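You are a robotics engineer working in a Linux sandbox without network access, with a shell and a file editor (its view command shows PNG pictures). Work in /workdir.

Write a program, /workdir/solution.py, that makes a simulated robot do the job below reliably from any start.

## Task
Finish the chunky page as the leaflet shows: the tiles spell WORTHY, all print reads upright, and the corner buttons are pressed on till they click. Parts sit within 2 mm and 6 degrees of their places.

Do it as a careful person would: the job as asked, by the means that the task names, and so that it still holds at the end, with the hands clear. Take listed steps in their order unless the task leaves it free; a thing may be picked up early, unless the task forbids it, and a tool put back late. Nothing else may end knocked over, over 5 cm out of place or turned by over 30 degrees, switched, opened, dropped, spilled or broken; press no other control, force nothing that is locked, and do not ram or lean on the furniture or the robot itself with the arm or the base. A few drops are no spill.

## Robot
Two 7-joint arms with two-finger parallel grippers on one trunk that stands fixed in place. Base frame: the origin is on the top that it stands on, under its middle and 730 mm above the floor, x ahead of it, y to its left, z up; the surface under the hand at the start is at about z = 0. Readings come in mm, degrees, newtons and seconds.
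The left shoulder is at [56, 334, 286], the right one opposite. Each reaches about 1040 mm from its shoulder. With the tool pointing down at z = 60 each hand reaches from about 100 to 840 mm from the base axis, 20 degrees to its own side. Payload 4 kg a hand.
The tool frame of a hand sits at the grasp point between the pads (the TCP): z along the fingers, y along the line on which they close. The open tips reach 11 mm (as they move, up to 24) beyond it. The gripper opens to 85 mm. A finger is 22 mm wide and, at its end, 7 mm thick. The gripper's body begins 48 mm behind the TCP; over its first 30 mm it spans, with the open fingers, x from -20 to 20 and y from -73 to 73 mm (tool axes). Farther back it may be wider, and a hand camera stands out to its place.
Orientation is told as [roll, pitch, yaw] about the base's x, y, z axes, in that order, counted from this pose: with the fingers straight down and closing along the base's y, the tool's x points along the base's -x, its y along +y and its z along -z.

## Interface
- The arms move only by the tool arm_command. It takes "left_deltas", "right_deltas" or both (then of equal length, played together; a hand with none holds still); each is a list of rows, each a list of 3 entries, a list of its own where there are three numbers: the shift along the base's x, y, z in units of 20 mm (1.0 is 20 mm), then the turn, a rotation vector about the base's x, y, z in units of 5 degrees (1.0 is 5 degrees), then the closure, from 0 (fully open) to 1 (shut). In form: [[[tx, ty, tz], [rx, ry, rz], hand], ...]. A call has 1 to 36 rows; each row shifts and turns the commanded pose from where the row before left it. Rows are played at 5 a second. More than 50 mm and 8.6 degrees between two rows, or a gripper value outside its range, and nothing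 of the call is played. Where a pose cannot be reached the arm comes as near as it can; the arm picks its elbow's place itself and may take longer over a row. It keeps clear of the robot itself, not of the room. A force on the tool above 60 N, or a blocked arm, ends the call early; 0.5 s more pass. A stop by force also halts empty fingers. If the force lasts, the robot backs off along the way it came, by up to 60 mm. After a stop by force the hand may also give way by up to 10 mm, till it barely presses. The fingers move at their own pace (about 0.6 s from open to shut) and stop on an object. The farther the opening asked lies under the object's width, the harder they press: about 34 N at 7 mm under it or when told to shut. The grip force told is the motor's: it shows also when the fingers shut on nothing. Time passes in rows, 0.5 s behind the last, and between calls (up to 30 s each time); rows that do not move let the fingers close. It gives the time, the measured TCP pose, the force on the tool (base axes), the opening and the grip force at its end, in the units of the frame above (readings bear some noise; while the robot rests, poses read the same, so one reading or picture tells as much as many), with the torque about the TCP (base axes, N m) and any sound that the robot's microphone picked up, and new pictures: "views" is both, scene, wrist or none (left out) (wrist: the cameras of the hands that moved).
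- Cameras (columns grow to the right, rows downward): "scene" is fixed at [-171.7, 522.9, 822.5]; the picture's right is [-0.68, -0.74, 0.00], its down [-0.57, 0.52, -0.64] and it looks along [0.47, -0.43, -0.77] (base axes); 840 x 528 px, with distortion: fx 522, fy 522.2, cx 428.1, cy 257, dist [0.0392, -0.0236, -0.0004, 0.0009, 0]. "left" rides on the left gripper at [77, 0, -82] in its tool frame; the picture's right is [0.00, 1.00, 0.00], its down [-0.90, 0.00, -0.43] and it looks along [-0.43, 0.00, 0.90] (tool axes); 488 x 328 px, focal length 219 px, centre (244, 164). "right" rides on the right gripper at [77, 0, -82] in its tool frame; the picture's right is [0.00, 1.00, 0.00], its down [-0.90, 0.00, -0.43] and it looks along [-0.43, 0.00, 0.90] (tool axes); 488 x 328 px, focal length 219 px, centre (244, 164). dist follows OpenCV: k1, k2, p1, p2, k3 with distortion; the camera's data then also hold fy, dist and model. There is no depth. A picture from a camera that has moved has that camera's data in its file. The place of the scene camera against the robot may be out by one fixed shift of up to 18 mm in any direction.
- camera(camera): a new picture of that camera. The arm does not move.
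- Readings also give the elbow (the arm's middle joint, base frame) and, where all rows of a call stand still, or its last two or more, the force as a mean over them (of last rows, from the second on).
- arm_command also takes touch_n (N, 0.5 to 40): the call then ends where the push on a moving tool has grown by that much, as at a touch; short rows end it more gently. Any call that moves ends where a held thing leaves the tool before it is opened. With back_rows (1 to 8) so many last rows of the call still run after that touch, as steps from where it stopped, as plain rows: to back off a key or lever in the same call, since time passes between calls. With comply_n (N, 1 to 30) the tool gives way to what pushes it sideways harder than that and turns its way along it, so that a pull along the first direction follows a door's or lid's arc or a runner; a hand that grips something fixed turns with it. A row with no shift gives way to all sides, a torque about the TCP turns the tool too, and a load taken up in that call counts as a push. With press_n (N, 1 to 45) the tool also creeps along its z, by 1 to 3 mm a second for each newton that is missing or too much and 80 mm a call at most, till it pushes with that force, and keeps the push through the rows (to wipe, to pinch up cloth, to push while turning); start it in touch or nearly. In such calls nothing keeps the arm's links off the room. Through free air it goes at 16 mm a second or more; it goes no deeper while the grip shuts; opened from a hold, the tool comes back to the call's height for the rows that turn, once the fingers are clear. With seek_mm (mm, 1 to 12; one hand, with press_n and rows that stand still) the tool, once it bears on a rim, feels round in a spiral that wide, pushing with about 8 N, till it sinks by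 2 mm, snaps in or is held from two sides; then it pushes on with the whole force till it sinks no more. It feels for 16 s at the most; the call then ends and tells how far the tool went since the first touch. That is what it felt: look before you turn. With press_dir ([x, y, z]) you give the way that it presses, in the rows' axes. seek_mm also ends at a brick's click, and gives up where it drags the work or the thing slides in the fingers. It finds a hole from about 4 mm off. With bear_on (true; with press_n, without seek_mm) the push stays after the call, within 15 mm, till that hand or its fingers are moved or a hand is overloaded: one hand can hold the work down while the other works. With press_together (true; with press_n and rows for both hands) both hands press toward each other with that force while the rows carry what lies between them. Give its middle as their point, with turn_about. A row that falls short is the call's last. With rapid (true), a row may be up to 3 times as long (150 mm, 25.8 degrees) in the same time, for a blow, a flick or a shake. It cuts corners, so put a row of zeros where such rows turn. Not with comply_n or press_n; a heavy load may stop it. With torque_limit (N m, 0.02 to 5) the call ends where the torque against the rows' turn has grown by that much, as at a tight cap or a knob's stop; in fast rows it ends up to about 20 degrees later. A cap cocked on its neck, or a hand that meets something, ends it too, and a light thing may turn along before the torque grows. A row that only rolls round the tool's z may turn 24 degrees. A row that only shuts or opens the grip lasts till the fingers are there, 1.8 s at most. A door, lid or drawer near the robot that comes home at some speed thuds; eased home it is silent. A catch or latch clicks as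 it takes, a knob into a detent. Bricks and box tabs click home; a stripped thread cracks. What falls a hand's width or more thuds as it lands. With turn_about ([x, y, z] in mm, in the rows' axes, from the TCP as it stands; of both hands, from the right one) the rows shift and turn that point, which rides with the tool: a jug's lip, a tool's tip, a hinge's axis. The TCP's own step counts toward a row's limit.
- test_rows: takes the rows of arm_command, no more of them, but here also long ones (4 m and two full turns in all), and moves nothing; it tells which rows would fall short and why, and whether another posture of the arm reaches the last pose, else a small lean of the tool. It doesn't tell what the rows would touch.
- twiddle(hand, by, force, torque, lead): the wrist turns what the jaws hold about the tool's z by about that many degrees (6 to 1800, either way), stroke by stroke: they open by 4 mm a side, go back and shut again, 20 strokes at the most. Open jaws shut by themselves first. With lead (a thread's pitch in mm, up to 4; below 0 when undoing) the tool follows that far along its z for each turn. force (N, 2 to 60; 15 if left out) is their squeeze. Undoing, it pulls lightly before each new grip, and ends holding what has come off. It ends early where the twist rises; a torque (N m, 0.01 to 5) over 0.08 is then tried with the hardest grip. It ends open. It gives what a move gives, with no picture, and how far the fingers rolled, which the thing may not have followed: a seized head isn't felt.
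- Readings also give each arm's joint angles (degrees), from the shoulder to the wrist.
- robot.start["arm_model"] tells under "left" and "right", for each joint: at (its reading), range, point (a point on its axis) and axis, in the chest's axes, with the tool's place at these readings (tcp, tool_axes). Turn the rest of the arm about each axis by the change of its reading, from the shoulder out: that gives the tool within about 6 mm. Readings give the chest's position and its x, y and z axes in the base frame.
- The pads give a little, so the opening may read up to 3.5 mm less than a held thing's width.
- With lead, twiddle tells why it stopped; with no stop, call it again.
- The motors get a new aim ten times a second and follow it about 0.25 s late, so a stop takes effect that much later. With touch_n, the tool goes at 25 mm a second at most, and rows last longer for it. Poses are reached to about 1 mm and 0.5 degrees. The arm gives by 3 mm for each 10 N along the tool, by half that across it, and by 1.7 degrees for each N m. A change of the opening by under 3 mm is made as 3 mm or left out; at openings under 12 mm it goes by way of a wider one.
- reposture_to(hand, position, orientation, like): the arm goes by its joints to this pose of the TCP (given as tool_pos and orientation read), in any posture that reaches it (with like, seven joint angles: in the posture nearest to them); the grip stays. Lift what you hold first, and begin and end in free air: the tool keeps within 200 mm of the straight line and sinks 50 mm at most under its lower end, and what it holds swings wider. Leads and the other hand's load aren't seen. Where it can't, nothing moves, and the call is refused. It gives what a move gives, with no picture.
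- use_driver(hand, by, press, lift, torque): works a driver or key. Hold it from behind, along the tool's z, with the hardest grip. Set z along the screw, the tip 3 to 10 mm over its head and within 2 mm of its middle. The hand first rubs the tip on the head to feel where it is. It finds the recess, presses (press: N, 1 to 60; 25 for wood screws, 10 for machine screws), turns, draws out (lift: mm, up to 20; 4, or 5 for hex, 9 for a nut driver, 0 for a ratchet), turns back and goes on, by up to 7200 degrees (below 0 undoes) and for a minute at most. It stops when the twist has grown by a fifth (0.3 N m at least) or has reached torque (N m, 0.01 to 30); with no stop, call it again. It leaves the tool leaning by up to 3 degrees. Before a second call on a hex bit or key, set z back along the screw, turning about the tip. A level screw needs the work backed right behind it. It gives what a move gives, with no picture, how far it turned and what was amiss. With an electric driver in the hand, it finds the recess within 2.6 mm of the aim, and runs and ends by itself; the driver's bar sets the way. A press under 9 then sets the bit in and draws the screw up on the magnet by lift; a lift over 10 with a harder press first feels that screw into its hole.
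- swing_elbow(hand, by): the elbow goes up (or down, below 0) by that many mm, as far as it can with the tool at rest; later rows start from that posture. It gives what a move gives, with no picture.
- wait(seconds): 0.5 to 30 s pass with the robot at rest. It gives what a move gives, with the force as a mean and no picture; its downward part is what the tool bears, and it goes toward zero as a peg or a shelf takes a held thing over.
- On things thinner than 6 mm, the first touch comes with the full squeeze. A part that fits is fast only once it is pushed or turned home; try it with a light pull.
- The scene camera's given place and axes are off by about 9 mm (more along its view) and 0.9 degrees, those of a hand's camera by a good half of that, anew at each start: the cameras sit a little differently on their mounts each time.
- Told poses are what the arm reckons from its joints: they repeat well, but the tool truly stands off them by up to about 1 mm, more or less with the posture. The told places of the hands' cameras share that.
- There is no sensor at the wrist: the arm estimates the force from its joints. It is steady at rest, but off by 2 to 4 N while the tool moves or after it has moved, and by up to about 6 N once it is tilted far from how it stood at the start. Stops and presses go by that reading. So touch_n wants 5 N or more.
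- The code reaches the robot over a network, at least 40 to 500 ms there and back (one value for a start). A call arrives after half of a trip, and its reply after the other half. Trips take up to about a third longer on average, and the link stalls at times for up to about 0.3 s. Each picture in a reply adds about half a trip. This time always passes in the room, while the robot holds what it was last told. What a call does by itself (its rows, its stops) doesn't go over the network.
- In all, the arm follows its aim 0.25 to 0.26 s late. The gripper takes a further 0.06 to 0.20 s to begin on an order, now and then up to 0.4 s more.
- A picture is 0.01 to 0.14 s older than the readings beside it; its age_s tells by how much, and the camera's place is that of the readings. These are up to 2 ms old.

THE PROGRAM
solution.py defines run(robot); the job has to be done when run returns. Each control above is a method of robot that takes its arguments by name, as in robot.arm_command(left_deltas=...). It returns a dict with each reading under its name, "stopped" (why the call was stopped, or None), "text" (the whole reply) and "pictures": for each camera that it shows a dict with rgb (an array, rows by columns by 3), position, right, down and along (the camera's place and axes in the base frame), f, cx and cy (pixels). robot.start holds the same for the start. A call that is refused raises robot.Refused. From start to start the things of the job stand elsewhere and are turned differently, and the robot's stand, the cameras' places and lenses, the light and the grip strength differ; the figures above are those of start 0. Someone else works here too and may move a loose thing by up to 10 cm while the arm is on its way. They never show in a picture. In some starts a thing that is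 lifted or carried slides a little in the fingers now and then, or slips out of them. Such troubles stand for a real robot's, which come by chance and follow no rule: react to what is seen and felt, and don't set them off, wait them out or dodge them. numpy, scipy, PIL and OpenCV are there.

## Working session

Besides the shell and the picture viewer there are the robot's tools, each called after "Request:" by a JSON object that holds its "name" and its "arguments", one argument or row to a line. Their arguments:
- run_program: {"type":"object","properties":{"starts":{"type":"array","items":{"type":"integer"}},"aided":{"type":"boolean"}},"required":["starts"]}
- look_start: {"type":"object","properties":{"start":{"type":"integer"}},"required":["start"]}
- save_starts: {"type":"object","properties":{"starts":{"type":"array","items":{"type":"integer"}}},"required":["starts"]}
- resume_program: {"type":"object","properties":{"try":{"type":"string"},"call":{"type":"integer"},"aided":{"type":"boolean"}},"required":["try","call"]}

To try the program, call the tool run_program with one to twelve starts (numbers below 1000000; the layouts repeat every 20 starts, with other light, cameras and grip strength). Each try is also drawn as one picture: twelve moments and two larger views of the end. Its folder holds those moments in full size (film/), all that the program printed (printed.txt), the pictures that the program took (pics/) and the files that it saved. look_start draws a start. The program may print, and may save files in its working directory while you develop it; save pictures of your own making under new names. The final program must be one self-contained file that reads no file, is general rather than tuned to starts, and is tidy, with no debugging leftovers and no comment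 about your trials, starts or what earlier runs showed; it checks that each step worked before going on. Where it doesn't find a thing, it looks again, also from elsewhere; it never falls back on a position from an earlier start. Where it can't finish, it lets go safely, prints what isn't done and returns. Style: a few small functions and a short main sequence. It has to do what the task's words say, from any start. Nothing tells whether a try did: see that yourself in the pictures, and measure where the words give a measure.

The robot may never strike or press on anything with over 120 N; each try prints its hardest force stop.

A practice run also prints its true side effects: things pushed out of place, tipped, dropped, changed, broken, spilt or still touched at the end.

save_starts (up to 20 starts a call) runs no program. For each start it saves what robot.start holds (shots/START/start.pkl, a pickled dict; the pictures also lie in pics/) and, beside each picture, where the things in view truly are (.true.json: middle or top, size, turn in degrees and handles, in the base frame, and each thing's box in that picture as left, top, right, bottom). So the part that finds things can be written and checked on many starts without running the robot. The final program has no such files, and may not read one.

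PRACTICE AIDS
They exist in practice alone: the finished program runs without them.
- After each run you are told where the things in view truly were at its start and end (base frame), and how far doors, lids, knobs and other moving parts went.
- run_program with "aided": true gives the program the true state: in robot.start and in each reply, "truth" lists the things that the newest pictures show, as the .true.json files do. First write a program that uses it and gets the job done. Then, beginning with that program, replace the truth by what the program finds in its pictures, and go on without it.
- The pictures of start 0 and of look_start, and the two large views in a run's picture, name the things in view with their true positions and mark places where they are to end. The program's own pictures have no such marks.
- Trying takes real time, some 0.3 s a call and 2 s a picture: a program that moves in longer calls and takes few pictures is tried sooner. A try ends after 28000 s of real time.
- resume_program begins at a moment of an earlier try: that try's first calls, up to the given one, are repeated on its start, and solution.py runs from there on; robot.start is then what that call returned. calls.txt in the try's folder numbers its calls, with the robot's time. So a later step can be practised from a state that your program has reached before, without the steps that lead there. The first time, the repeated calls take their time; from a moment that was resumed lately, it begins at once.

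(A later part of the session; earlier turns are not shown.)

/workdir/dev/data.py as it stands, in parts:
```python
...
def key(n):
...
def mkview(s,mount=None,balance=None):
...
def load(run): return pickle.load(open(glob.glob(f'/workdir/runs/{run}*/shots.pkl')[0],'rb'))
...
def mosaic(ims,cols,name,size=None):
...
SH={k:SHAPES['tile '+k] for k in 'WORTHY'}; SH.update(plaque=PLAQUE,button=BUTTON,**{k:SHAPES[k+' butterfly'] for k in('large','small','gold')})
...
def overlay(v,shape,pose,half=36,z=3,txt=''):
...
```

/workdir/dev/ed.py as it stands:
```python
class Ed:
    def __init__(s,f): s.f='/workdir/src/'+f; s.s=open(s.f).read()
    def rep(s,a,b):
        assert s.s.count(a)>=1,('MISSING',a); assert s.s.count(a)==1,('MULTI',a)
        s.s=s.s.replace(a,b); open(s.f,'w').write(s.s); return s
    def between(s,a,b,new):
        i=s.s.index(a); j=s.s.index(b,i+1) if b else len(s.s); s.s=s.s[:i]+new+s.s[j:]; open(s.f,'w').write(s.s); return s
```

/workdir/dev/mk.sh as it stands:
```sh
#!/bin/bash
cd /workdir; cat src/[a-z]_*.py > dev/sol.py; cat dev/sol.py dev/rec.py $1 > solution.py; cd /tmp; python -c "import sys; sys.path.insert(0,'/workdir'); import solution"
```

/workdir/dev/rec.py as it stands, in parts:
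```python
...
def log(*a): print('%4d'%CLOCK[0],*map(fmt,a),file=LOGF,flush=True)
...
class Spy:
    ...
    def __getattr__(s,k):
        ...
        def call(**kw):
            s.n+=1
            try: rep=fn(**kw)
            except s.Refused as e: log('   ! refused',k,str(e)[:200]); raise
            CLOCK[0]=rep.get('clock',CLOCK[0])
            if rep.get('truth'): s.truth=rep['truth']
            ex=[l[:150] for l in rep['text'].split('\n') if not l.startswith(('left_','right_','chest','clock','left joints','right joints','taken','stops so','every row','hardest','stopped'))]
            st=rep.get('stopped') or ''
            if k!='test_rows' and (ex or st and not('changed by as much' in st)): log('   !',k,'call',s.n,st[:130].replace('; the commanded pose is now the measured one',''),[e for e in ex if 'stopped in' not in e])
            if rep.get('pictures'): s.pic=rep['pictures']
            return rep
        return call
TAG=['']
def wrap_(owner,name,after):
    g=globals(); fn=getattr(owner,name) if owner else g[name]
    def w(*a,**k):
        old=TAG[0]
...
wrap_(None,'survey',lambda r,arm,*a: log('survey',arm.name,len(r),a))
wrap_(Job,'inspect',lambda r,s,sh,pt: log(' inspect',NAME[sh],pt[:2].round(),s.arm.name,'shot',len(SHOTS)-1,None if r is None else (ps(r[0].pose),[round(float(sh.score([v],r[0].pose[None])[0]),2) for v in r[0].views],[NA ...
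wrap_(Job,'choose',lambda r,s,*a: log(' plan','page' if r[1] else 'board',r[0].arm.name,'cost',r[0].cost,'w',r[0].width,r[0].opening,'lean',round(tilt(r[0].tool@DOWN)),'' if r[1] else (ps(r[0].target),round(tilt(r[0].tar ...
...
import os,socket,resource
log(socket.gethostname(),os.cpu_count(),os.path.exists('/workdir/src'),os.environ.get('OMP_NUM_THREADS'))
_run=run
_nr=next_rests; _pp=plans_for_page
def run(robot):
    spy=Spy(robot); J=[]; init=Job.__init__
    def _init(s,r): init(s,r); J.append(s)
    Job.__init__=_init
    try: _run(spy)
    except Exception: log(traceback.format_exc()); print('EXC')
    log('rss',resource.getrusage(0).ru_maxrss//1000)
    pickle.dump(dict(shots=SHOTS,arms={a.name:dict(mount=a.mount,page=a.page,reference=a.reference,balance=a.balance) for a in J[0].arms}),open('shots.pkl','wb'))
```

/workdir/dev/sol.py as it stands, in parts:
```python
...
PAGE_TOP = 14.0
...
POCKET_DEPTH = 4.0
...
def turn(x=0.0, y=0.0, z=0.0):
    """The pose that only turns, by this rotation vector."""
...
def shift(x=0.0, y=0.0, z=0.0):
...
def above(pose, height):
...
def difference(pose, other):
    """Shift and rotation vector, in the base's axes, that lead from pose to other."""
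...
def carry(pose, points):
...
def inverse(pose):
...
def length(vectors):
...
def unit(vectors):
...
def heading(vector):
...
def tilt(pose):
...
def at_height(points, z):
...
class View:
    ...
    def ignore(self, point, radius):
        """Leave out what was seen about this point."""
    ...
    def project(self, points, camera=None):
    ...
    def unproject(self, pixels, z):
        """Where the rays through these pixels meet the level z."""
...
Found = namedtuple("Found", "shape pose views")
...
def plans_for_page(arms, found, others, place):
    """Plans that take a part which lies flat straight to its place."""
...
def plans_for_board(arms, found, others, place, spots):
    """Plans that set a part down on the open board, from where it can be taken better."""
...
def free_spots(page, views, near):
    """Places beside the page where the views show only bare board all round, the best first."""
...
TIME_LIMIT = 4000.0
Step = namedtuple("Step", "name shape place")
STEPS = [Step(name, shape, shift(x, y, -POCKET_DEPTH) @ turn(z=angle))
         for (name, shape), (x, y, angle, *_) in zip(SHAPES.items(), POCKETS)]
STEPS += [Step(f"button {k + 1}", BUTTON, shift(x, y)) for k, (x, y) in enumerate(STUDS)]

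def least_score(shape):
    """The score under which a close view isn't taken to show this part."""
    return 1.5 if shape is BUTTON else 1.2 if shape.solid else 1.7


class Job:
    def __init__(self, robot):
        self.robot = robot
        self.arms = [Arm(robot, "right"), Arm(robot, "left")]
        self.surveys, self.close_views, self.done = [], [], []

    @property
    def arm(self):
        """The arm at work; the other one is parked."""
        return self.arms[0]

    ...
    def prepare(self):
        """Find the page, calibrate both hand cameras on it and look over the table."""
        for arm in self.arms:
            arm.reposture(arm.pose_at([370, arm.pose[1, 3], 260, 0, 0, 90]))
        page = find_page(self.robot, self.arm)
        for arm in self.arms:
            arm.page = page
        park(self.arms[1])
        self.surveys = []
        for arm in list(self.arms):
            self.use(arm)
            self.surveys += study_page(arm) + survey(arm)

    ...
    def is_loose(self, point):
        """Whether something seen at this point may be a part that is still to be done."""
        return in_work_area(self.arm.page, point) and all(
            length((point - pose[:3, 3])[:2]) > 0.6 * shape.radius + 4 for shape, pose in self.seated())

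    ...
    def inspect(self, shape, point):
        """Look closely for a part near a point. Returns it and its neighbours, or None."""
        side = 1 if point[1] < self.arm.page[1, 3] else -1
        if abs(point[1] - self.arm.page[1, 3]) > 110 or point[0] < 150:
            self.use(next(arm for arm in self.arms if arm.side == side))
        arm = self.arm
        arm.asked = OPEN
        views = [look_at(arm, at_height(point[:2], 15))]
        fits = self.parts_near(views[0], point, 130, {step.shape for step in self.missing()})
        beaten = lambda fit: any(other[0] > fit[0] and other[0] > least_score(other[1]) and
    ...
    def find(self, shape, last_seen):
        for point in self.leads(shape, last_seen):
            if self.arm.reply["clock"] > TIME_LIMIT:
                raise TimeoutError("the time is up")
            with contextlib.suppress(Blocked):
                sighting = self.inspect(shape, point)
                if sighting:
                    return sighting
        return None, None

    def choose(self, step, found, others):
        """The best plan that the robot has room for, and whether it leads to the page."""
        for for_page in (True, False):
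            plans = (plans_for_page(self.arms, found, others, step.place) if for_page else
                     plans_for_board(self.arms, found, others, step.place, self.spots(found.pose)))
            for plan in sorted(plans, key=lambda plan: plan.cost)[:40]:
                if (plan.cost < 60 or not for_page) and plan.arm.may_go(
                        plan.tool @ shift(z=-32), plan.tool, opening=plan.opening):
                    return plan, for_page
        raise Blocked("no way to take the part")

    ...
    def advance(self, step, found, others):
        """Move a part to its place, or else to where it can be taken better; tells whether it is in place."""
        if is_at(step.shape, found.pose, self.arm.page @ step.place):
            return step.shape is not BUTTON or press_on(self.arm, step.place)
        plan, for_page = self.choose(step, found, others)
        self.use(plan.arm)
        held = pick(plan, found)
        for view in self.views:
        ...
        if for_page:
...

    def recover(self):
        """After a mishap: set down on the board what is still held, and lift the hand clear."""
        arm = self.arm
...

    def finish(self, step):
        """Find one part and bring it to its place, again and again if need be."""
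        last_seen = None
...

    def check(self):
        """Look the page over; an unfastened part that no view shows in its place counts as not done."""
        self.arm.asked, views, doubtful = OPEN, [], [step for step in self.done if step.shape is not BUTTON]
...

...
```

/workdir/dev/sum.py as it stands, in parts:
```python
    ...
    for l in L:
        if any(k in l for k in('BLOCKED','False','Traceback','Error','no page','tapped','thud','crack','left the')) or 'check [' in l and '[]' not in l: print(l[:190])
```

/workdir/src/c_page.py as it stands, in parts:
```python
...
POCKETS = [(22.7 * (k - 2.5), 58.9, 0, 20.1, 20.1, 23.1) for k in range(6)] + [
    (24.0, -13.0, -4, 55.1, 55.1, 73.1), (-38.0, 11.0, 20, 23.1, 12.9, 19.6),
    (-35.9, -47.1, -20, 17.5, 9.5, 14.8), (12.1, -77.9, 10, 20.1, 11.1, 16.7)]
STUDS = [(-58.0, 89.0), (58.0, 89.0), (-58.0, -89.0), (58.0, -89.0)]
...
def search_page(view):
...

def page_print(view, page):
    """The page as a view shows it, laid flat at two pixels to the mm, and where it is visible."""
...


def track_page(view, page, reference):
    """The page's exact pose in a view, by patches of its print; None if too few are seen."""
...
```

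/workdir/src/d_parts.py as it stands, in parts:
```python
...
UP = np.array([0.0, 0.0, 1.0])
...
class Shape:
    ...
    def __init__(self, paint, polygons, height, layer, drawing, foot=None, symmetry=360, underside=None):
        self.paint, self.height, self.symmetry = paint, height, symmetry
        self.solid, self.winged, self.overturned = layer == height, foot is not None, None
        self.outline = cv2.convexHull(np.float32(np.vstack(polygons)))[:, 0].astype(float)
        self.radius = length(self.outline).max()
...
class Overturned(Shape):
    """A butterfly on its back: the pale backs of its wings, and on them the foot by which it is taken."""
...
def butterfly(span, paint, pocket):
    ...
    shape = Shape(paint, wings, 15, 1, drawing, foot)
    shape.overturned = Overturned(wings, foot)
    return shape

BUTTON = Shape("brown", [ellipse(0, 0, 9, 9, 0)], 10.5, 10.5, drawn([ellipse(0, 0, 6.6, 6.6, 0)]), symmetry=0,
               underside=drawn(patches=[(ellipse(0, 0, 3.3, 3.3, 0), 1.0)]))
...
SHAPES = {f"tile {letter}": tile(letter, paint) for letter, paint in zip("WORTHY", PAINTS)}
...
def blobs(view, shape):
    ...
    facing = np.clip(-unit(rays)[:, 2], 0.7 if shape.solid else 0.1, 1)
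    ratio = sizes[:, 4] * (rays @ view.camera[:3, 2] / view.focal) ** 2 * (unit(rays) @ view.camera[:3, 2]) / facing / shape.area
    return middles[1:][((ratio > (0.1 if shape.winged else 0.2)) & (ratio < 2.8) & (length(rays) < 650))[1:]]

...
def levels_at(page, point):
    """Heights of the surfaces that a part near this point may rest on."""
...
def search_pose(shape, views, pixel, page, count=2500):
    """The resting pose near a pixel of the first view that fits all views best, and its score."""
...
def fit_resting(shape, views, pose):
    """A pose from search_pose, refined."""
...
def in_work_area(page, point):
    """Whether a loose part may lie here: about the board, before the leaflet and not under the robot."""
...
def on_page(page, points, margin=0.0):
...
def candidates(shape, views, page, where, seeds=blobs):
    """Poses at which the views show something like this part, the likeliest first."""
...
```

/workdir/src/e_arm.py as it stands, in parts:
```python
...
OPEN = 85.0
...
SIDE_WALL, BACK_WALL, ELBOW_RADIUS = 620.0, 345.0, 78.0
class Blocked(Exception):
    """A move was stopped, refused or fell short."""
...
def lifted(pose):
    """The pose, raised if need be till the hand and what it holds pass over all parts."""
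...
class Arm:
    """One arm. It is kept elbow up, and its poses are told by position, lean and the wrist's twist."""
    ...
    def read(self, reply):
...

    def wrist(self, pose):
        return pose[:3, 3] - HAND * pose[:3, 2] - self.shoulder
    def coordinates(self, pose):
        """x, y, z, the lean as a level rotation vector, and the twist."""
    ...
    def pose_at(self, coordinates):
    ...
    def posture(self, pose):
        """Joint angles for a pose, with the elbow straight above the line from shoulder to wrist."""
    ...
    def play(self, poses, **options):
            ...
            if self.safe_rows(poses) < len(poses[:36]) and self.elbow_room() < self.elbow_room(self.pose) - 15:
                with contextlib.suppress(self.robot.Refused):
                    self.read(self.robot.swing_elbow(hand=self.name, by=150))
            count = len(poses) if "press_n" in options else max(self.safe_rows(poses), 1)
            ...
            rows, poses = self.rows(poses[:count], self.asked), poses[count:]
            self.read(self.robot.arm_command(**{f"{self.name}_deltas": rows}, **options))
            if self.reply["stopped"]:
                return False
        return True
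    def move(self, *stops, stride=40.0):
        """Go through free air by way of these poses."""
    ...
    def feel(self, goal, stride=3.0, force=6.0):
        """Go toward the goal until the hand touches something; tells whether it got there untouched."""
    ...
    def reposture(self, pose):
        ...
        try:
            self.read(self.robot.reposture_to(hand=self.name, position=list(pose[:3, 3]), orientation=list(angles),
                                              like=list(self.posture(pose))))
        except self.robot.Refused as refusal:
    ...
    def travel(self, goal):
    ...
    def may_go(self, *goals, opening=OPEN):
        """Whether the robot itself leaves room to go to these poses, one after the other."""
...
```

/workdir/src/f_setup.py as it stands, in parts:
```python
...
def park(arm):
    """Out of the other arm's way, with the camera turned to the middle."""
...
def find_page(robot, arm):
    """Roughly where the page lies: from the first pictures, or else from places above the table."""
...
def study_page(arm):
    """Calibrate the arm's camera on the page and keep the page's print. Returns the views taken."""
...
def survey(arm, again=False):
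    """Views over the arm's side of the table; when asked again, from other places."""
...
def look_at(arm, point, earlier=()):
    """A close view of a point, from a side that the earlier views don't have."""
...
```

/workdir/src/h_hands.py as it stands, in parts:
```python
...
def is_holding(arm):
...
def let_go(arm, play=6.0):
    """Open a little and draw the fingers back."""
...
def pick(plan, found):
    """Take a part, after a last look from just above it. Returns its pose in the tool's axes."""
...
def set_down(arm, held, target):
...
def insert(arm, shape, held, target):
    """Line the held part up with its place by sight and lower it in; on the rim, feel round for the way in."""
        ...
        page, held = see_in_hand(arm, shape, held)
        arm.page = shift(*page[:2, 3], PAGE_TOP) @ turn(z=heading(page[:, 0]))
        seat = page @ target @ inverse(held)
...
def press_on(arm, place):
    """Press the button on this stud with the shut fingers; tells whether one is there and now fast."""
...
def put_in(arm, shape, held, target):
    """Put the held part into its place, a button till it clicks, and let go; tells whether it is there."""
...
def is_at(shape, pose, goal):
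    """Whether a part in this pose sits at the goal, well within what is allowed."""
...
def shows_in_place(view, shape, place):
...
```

```bash
cd /workdir && python - <<'E'
import sys; sys.path.insert(0,'dev')
from ed import Ed
e=Ed('e_arm.py')
e.rep('''    def wrist(self, pose):''','''    def call(self, control, **arguments):
        try:
            self.read(control(**arguments))
        except self.robot.Refused as refusal:
            raise Blocked(str(refusal)) from refusal

    def wrist(self, pose):''')
e.rep('''                with contextlib.suppress(self.robot.Refused):
                    self.read(self.robot.swing_elbow(hand=self.name, by=150))''','''                with contextlib.suppress(Blocked):
                    self.call(self.robot.swing_elbow, hand=self.name, by=150)''')
e.rep('''self.read(self.robot.arm_command(**{f"{self.name}_deltas": rows}, **options))''','''self.call(self.robot.arm_command, **{f"{self.name}_deltas": rows}, **options)''')
e.between('''        try:
            self.read(self.robot.reposture_to(''','''        if self.reply["stopped"]:
            raise Blocked(self.reply["stopped"])''','''        self.call(self.robot.reposture_to, hand=self.name, position=list(pose[:3, 3]), orientation=list(angles),
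                  like=list(self.posture(pose)))
''')
e=Ed('d_parts.py')
e.rep('''        self.solid, self.winged, self.overturned = layer == height, foot is not None, None
''','''        self.solid, self.winged, self.forms = layer == height, foot is not None, [self]
''')
e.rep('''    shape.overturned = Overturned(wings, foot)
''','''    shape.forms.append(Overturned(wings, foot))
''')
e.rep('''    ratio = sizes[:, 4] * (rays @ view.camera[:3, 2] / view.focal) ** 2 * (unit(rays) @ view.camera[:3, 2]) / facing / shape.area
''','''    depths = rays @ view.camera[:3, 2]
    ratio = sizes[:, 4] * (depths / view.focal) ** 2 * depths / length(rays) / facing / shape.area
''')
e=Ed('c_page.py')
e.rep('''def page_print(view, page):''','''def levelled(page):
    return shift(*page[:2, 3], PAGE_TOP) @ turn(z=heading(page[:, 0]))


def page_print(view, page):''')
e=Ed('h_hands.py')
e.rep('''arm.page = shift(*page[:2, 3], PAGE_TOP) @ turn(z=heading(page[:, 0]))''','''arm.page = levelled(page)''')
E
cat > src/i_job.py <<'E'
# ---------------------------------------------------------------- the job

TIME_LIMIT = 4000.0
Step = namedtuple("Step", "name shape place")
STEPS = [Step(name, shape, shift(x, y, -POCKET_DEPTH) @ turn(z=angle))
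         for (name, shape), (x, y, angle, *_) in zip(SHAPES.items(), POCKETS)]
STEPS += [Step(f"button {k + 1}", BUTTON, shift(x, y)) for k, (x, y) in enumerate(STUDS)]
Fit = namedtuple("Fit", "score shape pose")


def least_score(shape):
    """The score under which a close view isn't taken to show this part."""
    return 1.35 if shape is BUTTON else 1.2 if shape.solid else 1.8 if isinstance(shape, Overturned) else 1.7


def margin(fit):
    return fit.score - least_score(fit.shape)


def apart(first, second):
    """The level distance between the origins of two poses."""
    return length((first - second)[:2, 3])


class Job:
    def __init__(self, robot):
        self.robot = robot
        self.arms = [Arm(robot, "right"), Arm(robot, "left")]
        self.surveys, self.close_views, self.done, self.tried = [], [], [], []

    @property
    def arm(self):
        """The arm at work; the other one is parked."""
        return self.arms[0]

    @property
    def views(self):
        return self.surveys + self.close_views

    def missing(self):
        return [step for step in STEPS if step not in self.done]

    def use(self, arm):
        if arm is not self.arm:
            park(self.arm)
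            arm.page = self.arm.page
            self.arms.reverse()

    def prepare(self):
        """Find the page, calibrate both hand cameras on it and look over the table."""
        for arm in self.arms:
            arm.reposture(arm.pose_at([370, arm.shoulder[1] + np.clip(arm.pose[1, 3] - arm.shoulder[1], -240, 240),
                                       260, 0, 0, 90]))
        page, views = find_page(self.robot, self.arm), []
        for arm in self.arms:
            arm.page = page
        park(self.arms[1])
        for arm in list(self.arms):
            self.use(arm)
            views += study_page(arm) + survey(arm)
        self.surveys = views

    def seated(self):
        return [(step.shape, self.arm.page @ step.place) for step in self.done]

    def is_loose(self, point):
        """Whether something seen at this point may be a part that is still to be done."""
        return in_work_area(self.arm.page, point) and all(
            length((point - pose[:3, 3])[:2]) > 0.6 * shape.radius + 4 for shape, pose in self.seated())

    def parts_near(self, view, point, wanted):
        """The missing parts that a view shows near a point; each patch goes to the shape that fits it best."""
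        where = lambda other: length((other - point)[:2]) < 130 and self.is_loose(other)
        search = lambda shapes, seeds: [Fit(score, shape, pose) for shape in shapes
                                        for pose, score in candidates(shape, [view], self.arm.page, where, seeds)]
        fits = search({form for step in self.missing() for form in step.shape.forms}, blobs)
        if on_page(self.arm.page, point, 50) and not any(margin(fit) > 0.2 for fit in fits if fit.shape in wanted):
            fits += search(wanted, new_on_page)
        beats = lambda one, other: (one.score > other.score and margin(one) > 0
                                    and apart(one.pose, other.pose) < other.shape.radius)
        return [fit for fit in fits if not any(beats(other, fit) for other in fits)]

    def inspect(self, shape, point):
        """Look closely for a part near a point. Returns it and its neighbours, or None."""
        side = 1 if point[1] < self.arm.page[1, 3] else -1
        if abs(point[1] - self.arm.page[1, 3]) > 110 or point[0] < 150:
            self.use(next(arm for arm in self.arms if arm.side == side))
        self.arm.asked = OPEN
        view = look_at(self.arm, at_height(point[:2], 15))
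        fits = self.parts_near(view, point, shape.forms)
        likely = [fit for fit in fits if fit.shape in shape.forms and margin(fit) > -0.6]
        if not likely:
            return None
        best = max(likely, key=lambda fit: margin(fit) - length(fit.pose[:2, 3] - point[:2]) / 300)
        middle = carry(best.pose, best.shape.anchor)
        found = self.measure(best.shape, middle, view if length((middle - point)[:2]) < 35 else None)
        if found is None:
            return None
        return found, self.seated() + [(fit.shape, fit.pose) for fit in fits
                                       if margin(fit) > 0 and apart(fit.pose, found.pose) > shape.radius]

    def measure(self, shape, middle, view):
        """A part's exact pose, from as many close views as it takes; None if they don't show the part."""
        arm = self.arm
        views = [view or look_at(arm, middle)]
        while True:
            pose, _ = search_pose(shape, views, views[0].project(middle), arm.page)
            scores = [shape.score([view], pose[None])[0] for view in views]
            clear = tilt(pose) < 1 and min(scores) > max(least_score(shape), 1.6)
            if len(views) == 3 or clear and len(views) >= min(len(levels_at(arm.page, middle)), 2):
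                break
            views.append(look_at(arm, carry(pose, shape.anchor), views))
        self.close_views = (self.close_views + views)[-6:]
        return Found(shape, fit_resting(shape, views, pose), views) if max(scores) > least_score(shape) else None

    def leads(self, shape, last_seen):
        """Points to look for a part at: where it was last, what the views so far show, and what new ones do."""
        if last_seen is not None:
            yield last_seen
        for elsewhere in (None, True, False):
            if elsewhere is not None:
                yield self.arm.page[:3, 3]
                self.surveys, self.close_views = [] if elsewhere else self.surveys[-10:], []
                for arm in list(self.arms):
                    self.use(arm)
                    self.surveys += survey(arm, elsewhere)
            where = lambda point: self.is_loose(point) and not on_page(self.arm.page, point)
            for form in shape.forms:
                for pose, score in candidates(form, self.views, self.arm.page, where)[:5]:
                    if score > (1.0 if form is shape else 1.5):
                        yield carry(pose, form.anchor)

    def find(self, shape, last_seen):
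        for point in self.leads(shape, last_seen):
            if self.arm.reply["clock"] > TIME_LIMIT:
                raise TimeoutError("the time is up")
            with contextlib.suppress(Blocked):
                sighting = self.inspect(shape, point)
                if sighting:
                    return sighting
        return None, None

    def choose(self, step, found, others):
        """The best plan that the robot has room for and that hasn't failed, and whether it leads to the page."""
        cost = lambda plan: plan.cost + 35 * sum(np.abs(difference(plan.tool, tool)).max() < 10 for tool in self.tried)
        for for_page in (True, False):
            plans = (plans_for_page(self.arms, found, others, step.place) if for_page else
                     plans_for_board(self.arms, found, others, step.place, self.spots(found.pose)))
            for plan in sorted(plans, key=cost)[:40]:
                if (cost(plan) < 60 or not for_page) and plan.arm.may_go(
                        plan.tool @ shift(z=-32), plan.tool, opening=plan.opening):
                    self.tried.append(plan.tool)
                    return plan, for_page
        raise Blocked("no way to take the part")

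    def spots(self, near):
        return free_spots(self.arm.page, self.views, near[:3, 3])

    def advance(self, step, found, others):
        """Move a part to its place, or else to where it can be taken better; tells whether it is in place."""
        goal = self.arm.page @ step.place
        if step.shape is BUTTON and apart(found.pose, goal) < 5 and tilt(found.pose) < 20:
            return press_on(self.arm, step.place)
        if found.shape is step.shape and is_at(step.shape, found.pose, goal):
            return True
        plan, for_page = self.choose(step, found, others)
        self.use(plan.arm)
        held = pick(plan, found)
        self.tried.clear()
        for view in self.views:
            view.ignore(carry(found.pose, found.shape.anchor), found.shape.radius + 4)
        if for_page:
            return put_in(plan.arm, step.shape, held, plan.target)
        set_down(plan.arm, held, plan.target)
        return False

    def recover(self):
        """After a mishap: set down on the board what is still held, and lift the hand clear."""
        arm = self.arm
        with contextlib.suppress(Blocked):
            arm.move(lifted(arm.pose), stride=15) if is_holding(arm) else let_go(arm)
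        for spot in self.spots(arm.pose) if is_holding(arm) else ():
            with contextlib.suppress(Blocked):
                twist = np.clip(arm.coordinates(arm.pose)[5], -140, 140)
                arm.travel(arm.pose_at(np.r_[spot[:2], 70, 0, 0, twist]))
                arm.feel(above(arm.pose, -42))
                return let_go(arm)

    def finish(self, step):
        """Find one part and bring it to its place, again and again if need be."""
        last_seen = None
        for attempt in range(10):
            try:
                if attempt in (4, 8):
                    self.look_at_page()
                found, others = self.find(step.shape, last_seen)
                if found is None:
                    return
                last_seen = carry(found.pose, found.shape.anchor)
                if self.advance(step, found, others):
                    return self.done.append(step)
            except Blocked:
                self.recover()
            if carry(self.arm.pose, 24 * UP)[2] < 75:
                last_seen = carry(self.arm.pose, 40 * UP)

    def look_at_page(self):
        """A view of the whole page, which also tells if that has been moved."""
        arm = self.arm
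        arm.asked = OPEN
        view = look_at(arm, arm.page[:3, 3])
        page = track_page(view, arm.page, arm.reference)
        page = track_page(view, search_page(view)[1], arm.reference) if page is None else page
        if page is not None:
            arm.page = levelled(page)
        return view

    def check(self):
        """Look the page over; an unfastened part that no view shows in its place counts as not done."""
        views, doubtful = [], [step for step in self.done if step.shape is not BUTTON]
        while doubtful and len(views) < 4:
            point = carry(self.arm.page, doubtful[0].place[:3, 3])
            views.append(look_at(self.arm, point, views[1:]) if views else self.look_at_page())
            doubtful = [step for step in doubtful if not shows_in_place(views[-1], step.shape, step.place)]
        self.done = [step for step in self.done if step not in doubtful]

    def withdraw(self):
        for arm in self.arms:
            with contextlib.suppress(Blocked):
                park(arm)


E
cat > src/z_run.py <<'E'
def run(robot):
    job = Job(robot)
    for _ in range(3):
        try:
            if not job.surveys:
                job.prepare()
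            for step in job.missing():
                job.finish(step)
            job.check()
        except Blocked as trouble:
            print("Held up:", trouble)
        except TimeoutError:
            break
        if not job.missing():
            break
    job.withdraw()
    missing = ", ".join(step.name for step in job.missing())
    print(f"Not done: {missing}" if missing else "The page is finished.")
E
grep -n "overturned" src/*.py dev/rec.py; grep -n "again" src/f_setup.py
```

```text
src/g_grasp.py:109:    """Orientations to set a part down in: upright, or on its side if it lies overturned."""
59:def survey(arm, again=False):
60:    """Views over the arm's side of the table; when asked again, from other places."""
63:    if again:
66:        options = [upright(arm.page[0, 3] + ahead + more, arm.page[1, 3] - side * aside, 200 if again else 220,
```

```bash
cd /workdir && python - <<'E'
import sys; sys.path.insert(0,'dev')
from ed import Ed
e=Ed('i_job.py')
e.rep('''            arm.reposture(arm.pose_at([370, arm.shoulder[1] + np.clip(arm.pose[1, 3] - arm.shoulder[1], -240, 240),
                                       260, 0, 0, 90]))''','''            arm.reposture(arm.pose_at([370, arm.pose[1, 3], 260, 0, 0, 90]))''')
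e=Ed('f_setup.py')
e.rep('''def survey(arm, again=False):
    """Views over the arm's side of the table; when asked again, from other places."""''','''def survey(arm, elsewhere=False):
    """Views over the arm's side of the table, from the usual places or from others."""''')
e.rep('    if again:','    if elsewhere:')
e.rep('200 if again else 220','200 if elsewhere else 220')
E
dev/mk.sh; cat > dev/t25.py <<'E'
from data import *
F=[];T=[];N=[];ims=[]
import time
for run in ['012_start1','012_start6','012_start9','013_start19','013_start26','013_start49']:
    D=load(run)
    for n,s in enumerate(D['shots'][:140]):
        if s['tag'] not in('inspect','check','look_at') or n%2 or not s['truth']: continue
        v=mkview(s); page=s['page']; v.arm.page=page; v.arm.reference=D['arms'][s['hand']]['reference']
        ts=[(key(t['name']),np.array(t['centre'],float)) for t in s['truth'] if key(t['name'])]
        mid=v.unproject(v.middle,15)
        for seeds in (blobs,new_on_page):
          if seeds is new_on_page:
            if not on_page(page,mid,50): continue
            N.append(len(seeds(v,BUTTON)))
          for pose,sc in candidates(BUTTON,[v],page,lambda p:in_work_area(page,p) and length((p-mid)[:2])<130,seeds):
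            d,k=min([(length((c-pose[:3,3])[:2]),k) for k,c in ts]+[(99,'')])
            if d<8 and k=='button': T.append(sc)
            elif sc>1.1:
                F.append((round(sc,2),run,n,k,round(d),bool(on_page(page,pose[:3,3])),seeds.__name__)); 
                if sc>1.3: ims.append(overlay(v,BUTTON,pose,24,3,f'{sc:.2f} {k} {d:.0f}'))
print(len(T),np.percentile(T,[0,5,25,50]),N)
for f in sorted(F)[::-1][:30]: print(f)
mosaic(ims[:32],8,'/workdir/pics/a.png')
E
cd dev && OMP_NUM_THREADS=1 timeout 570 python t25.py
```

```text
87 [0.87 1.46 1.67 1.79] [18, 24, 19, 23, 6, 19, 9, 21, 18, 23, 14, 20, 19, 21, 17, 20, 11, 9, 18, 18, 27, 8, 13, 23, 17, 21, 19, 14, 17, 21, 26, 18, 13]
(np.float64(1.79), '012_start6', 120, 'button', 9, True, 'blobs')
(np.float64(1.7), '012_start9', 80, 'button', 9, False, 'blobs')
(np.float64(1.64), '012_start1', 74, 'button', 11, True, 'blobs')
(np.float64(1.63), '012_start9', 124, 'button', 13, True, 'blobs')
(np.float64(1.63), '012_start6', 138, 'button', 12, True, 'blobs')
(np.float64(1.62), '012_start9', 126, 'button', 13, True, 'blobs')
(np.float64(1.61), '012_start6', 136, 'button', 13, True, 'blobs')
(np.float64(1.59), '012_start9', 108, 'button', 11, True, 'blobs')
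(np.float64(1.56), '012_start6', 36, 'O', 47, True, 'blobs')
(np.float64(1.54), '013_start19', 14, 'large', 81, True, 'blobs')
(np.float64(1.53), '012_start9', 126, 'Y', 6, True, 'new_on_page')
(np.float64(1.45), '012_start9', 18, 'W', 58, True, 'blobs')
(np.float64(1.45), '012_start9', 18, 'O', 78, True, 'blobs')
(np.float64(1.45), '012_start6', 114, 'button', 21, True, 'new_on_page')
(np.float64(1.44), '012_start9', 108, 'gold', 13, True, 'new_on_page')
(np.float64(1.42), '012_start9', 100, 'button', 21, True, 'new_on_page')
(np.float64(1.42), '012_start9', 22, 'W', 94, True, 'blobs')
(np.float64(1.42), '012_start6', 134, 'Y', 18, True, 'new_on_page')
(np.float64(1.41), '012_start6', 130, 'button', 21, True, 'new_on_page')
(np.float64(1.39), '012_start9', 106, 'O', 10, True, 'new_on_page')
(np.float64(1.39), '012_start6', 92, 'Y', 8, True, 'new_on_page')
(np.float64(1.37), '012_start9', 100, 'W', 14, True, 'new_on_page')
(np.float64(1.36), '012_start9', 128, 'button', 14, True, 'new_on_page')
(np.float64(1.34), '012_start1', 88, 'Y', 28, True, 'new_on_page')
(np.float64(1.34), '012_start1', 74, 'Y', 27, True, 'blobs')
(np.float64(1.32), '012_start9', 16, 'W', 48, False, 'blobs')
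(np.float64(1.32), '012_start6', 138, 'Y', 10, True, 'new_on_page')
(np.float64(1.32), '012_start6', 20, 'W', 41, True, 'new_on_page')
(np.float64(1.3), '012_start9', 22, 'O', 88, True, 'blobs')
(np.float64(1.29), '012_start1', 120, 'large', 25, True, 'blobs')
```

View /workdir/pics/a.png

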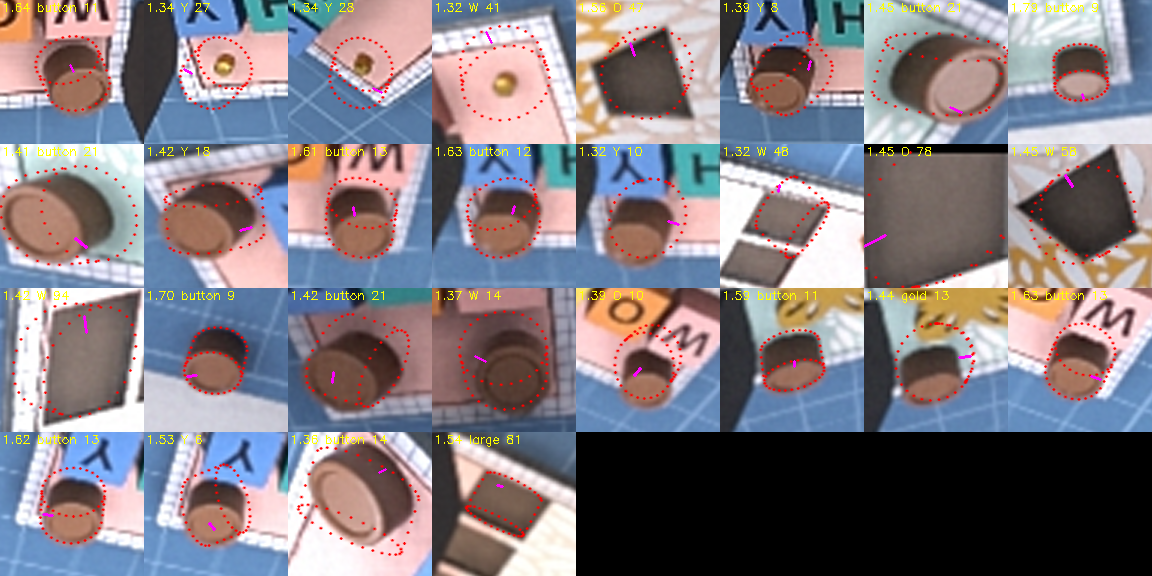

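```bash
cd /workdir && python - <<'E'
import sys; sys.path.insert(0,'dev')
from ed import Ed
e=Ed('i_job.py')
e.between('    def is_loose(self','    def inspect(','''    def is_seated(self, shape, point):
        """Whether something of this shape, seen at this point, is likely a part that is already done."""
        return any(kind.paint == shape.paint and length((point - pose[:3, 3])[:2]) < 0.6 * kind.radius + 6
                   for kind, pose in self.seated())

    def parts_near(self, view, point, wanted):
        """The loose parts that a view shows near a point; each patch goes to the shape that fits it best."""
        page = self.arm.page
        where = lambda other: length((other - point)[:2]) < 130 and in_work_area(page, other)
        search = lambda shapes, seeds: [Fit(score, shape, pose) for shape in shapes
                                        for pose, score in candidates(shape, [view], page, where, seeds)]
        seated = [Fit(shape.score([view], pose[None])[0], shape, pose) for shape, pose in self.seated()]
        unbeaten = lambda fits: [
            fit for fit in fits if not any(overlap(view, other, fit) for other in seated if other.shape.paint ==
                                           fit.shape.paint) and not any(
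                other.score > fit.score and margin(other) > 0 and overlap(view, other, fit) for other in fits + seated)]
        fits = search({form for step in self.missing() for form in step.shape.forms}, blobs)
        if on_page(page, point, 50) and not any(margin(fit) > 0.2 for fit in unbeaten(fits) if fit.shape in wanted):
            fits += search(wanted, new_on_page)
        return unbeaten(fits)

''')
e.rep('''class Job:''','''def overlap(view, other, fit):
    """Whether the middle of the other fit lies on this one in the picture."""
    middle = carry(fit.pose, fit.shape.anchor)
    sight = unit(carry(other.pose, other.shape.anchor) - view.camera[:3, 3])
    return length(np.cross(sight, middle - view.camera[:3, 3])) < fit.shape.radius + 2


class Job:''')
e.rep('''        if found is None:
            return None
        return found, self.seated()''','''        if found is None or self.is_seated(found.shape, found.pose[:3, 3]):
            return None
        return found, self.seated()''')
e.rep('''lambda point: self.is_loose(point) and not on_page(self.arm.page, point)''','''lambda point: in_work_area(self.arm.page, point) and not on_page(self.arm.page, point, 8)''')
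E
dev/mk.sh; cat > dev/t26.py <<'E'
from data import *
import time
F=[];ims=[];TT=[]
NAME={v:k for k,v in SHAPES.items()}; NAME[BUTTON]='button'
for k,v in list(SHAPES.items()):
    if len(v.forms)>1: NAME[v.forms[1]]='back '+k
for run in sys.argv[1:]:
    D=load(run); last=-100
    for n,s in enumerate(D['shots'][:140]):
        if s['tag'] not in('inspect','check','look_at') or not s['truth'] or s['t']<last+60: continue
        v=mkview(s); page=s['page']; v.arm.page=page; v.arm.reference=D['arms'][s['hand']]['reference']
        ts=[(key(t['name']),np.array(t['centre'],float)) for t in s['truth'] if key(t['name'])]
        mid=v.unproject(v.middle,15)
        if not on_page(page,mid,50): continue
        last=s['t']
        J=Job.__new__(Job); J.arms=[v.arm]
        J.done=[st for st in STEPS if any(SH[k] is st.shape and length((c-(page@st.place)[:3,3])[:2])<3 for k,c in ts)]
        t0=time.time()
        wanted=J.missing()[0].shape.forms if J.missing() else [BUTTON]
        fits=J.parts_near(v,mid,wanted); TT.append(round(time.time()-t0,1))
        for f in fits:
            c=carry(f.pose,f.shape.anchor)
            d=min([length((q-c)[:2]) for k,q in ts if SH[k] is f.shape]+[99])
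            if d>12 and margin(f)>-0.15:
                F.append((round(float(margin(f)),2),NAME[f.shape],run,n,bool(on_page(page,c)),len(J.done)))
                if margin(f)>0: ims.append(overlay(v,f.shape,f.pose,36,2,f'{margin(f):.2f} {NAME[f.shape]}'))
print(TT)
for f in sorted(F)[::-1][:40]: print(f)
if ims: mosaic(ims[:32],8,'/workdir/pics/a.png')
E
cd dev && OMP_NUM_THREADS=1 timeout 570 python t26.py 012_start1 012_start6 012_start9 013_start19 013_start26 013_start49
```

```text
[4.4, 4.5, 0.8, 0.8, 5.6, 0.6, 5.9, 5.8, 5.2, 3.3, 3.3, 2.4, 6.8, 3.7, 6.0, 4.9, 4.0, 3.2]
(0.21, 'button', '012_start6', 36, True, 3)
(-0.06, 'button', '012_start9', 17, True, 0)
(-0.07, 'button', '012_start6', 36, True, 3)
```

```bash
cd /workdir && python - <<'E'
import sys; sys.path.insert(0,'dev')
from ed import Ed
e=Ed('i_job.py')
e.rep('''        self.surveys, self.close_views, self.done, self.tried = [], [], [], []
''','''        self.surveys, self.close_views, self.done = [], [], []
        self.failed_places, self.failed_grasps = [], []
''')
e.rep('''        likely = [fit for fit in fits if fit.shape in shape.forms and margin(fit) > -0.6]
''','''        likely = [fit for fit in fits if fit.shape in shape.forms and margin(fit) > -0.6
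                  and sum(apart(fit.pose, pose) < 8 for pose in self.failed_places) < 4]
''')
e.rep('''        cost = lambda plan: plan.cost + 35 * sum(np.abs(difference(plan.tool, tool)).max() < 10 for tool in self.tried)
''','''        cost = lambda plan: plan.cost + 35 * sum(np.abs(difference(plan.tool, tool)).max() < 10
                                                 for tool in self.failed_grasps)
''')
e.rep('''                    self.tried.append(plan.tool)
''','')
e.rep('''        goal = self.arm.page @ step.place
        if step.shape is BUTTON''','''        goal = self.arm.page @ step.place
        self.failed_places.append(found.pose)
        if step.shape is BUTTON''')
e.rep('''        held = pick(plan, found)
        self.tried.clear()
''','''        self.failed_grasps.append(plan.tool)
        held = pick(plan, found)
        self.failed_places, self.failed_grasps = [], []
''')
e.rep('''        last_seen = None
        for attempt''','''        last_seen, self.failed_places = None, []
        for attempt''')
s=open('dev/rec.py').read()
s=s.replace("NAME={v:k for k,v in SHAPES.items()}; NAME[BUTTON]='button'","NAME={f:('back of ' if f is not v else '')+k for k,v in SHAPES.items() for f in v.forms}; NAME[BUTTON]='button'")
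s=s.replace("[round(float(sh.score([v],r[0].pose[None])[0]),2) for v in r[0].views]","'' if r[0].shape is sh else 'OVERTURNED',[round(float(r[0].shape.score([v],r[0].pose[None])[0]),2) for v in r[0].views]")
s=s.replace("            if rep.get('pictures'): s.pic=rep['pictures']","""            if rep.get('pictures'): s.pic=rep['pictures']
            if k=='swing_elbow': log('   swing',rep['right_elbow'])
            if 'right_elbow' in rep and J and J[0].arm.page is not None:
                room=SIDE_WALL-ELBOW_RADIUS-carry(inverse(J[0].arm.page),np.array(rep['right_elbow']))[0]
                if room<MINROOM[0]-3:
                    MINROOM[0]=room
                    if room<40: log('   ELBOW ROOM',room,k)""")
s=s.replace("TAG=['']","TAG=['']; J=[]; MINROOM=[999]").replace("spy=Spy(robot); J=[]; init","spy=Spy(robot); init")
s=s.replace("log('rss',","log('calls',spy.n,'minroom',MINROOM[0],'rss',")
s=s.replace("log(socket.gethostname(),os.cpu_count(),os.path.exists('/workdir/src'),os.environ.get('OMP_NUM_THREADS'))\n","")
open('dev/rec.py','w').write(s)
E
sed -i "s/'left the')/'left the','ELBOW','OVERT')/" dev/sum.py; dev/mk.sh; free -m
```

```text
               total        used        free      shared  buff/cache   available
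Mem:            3984         412        3102          13         712        3572
Swap:              0           0           0
```

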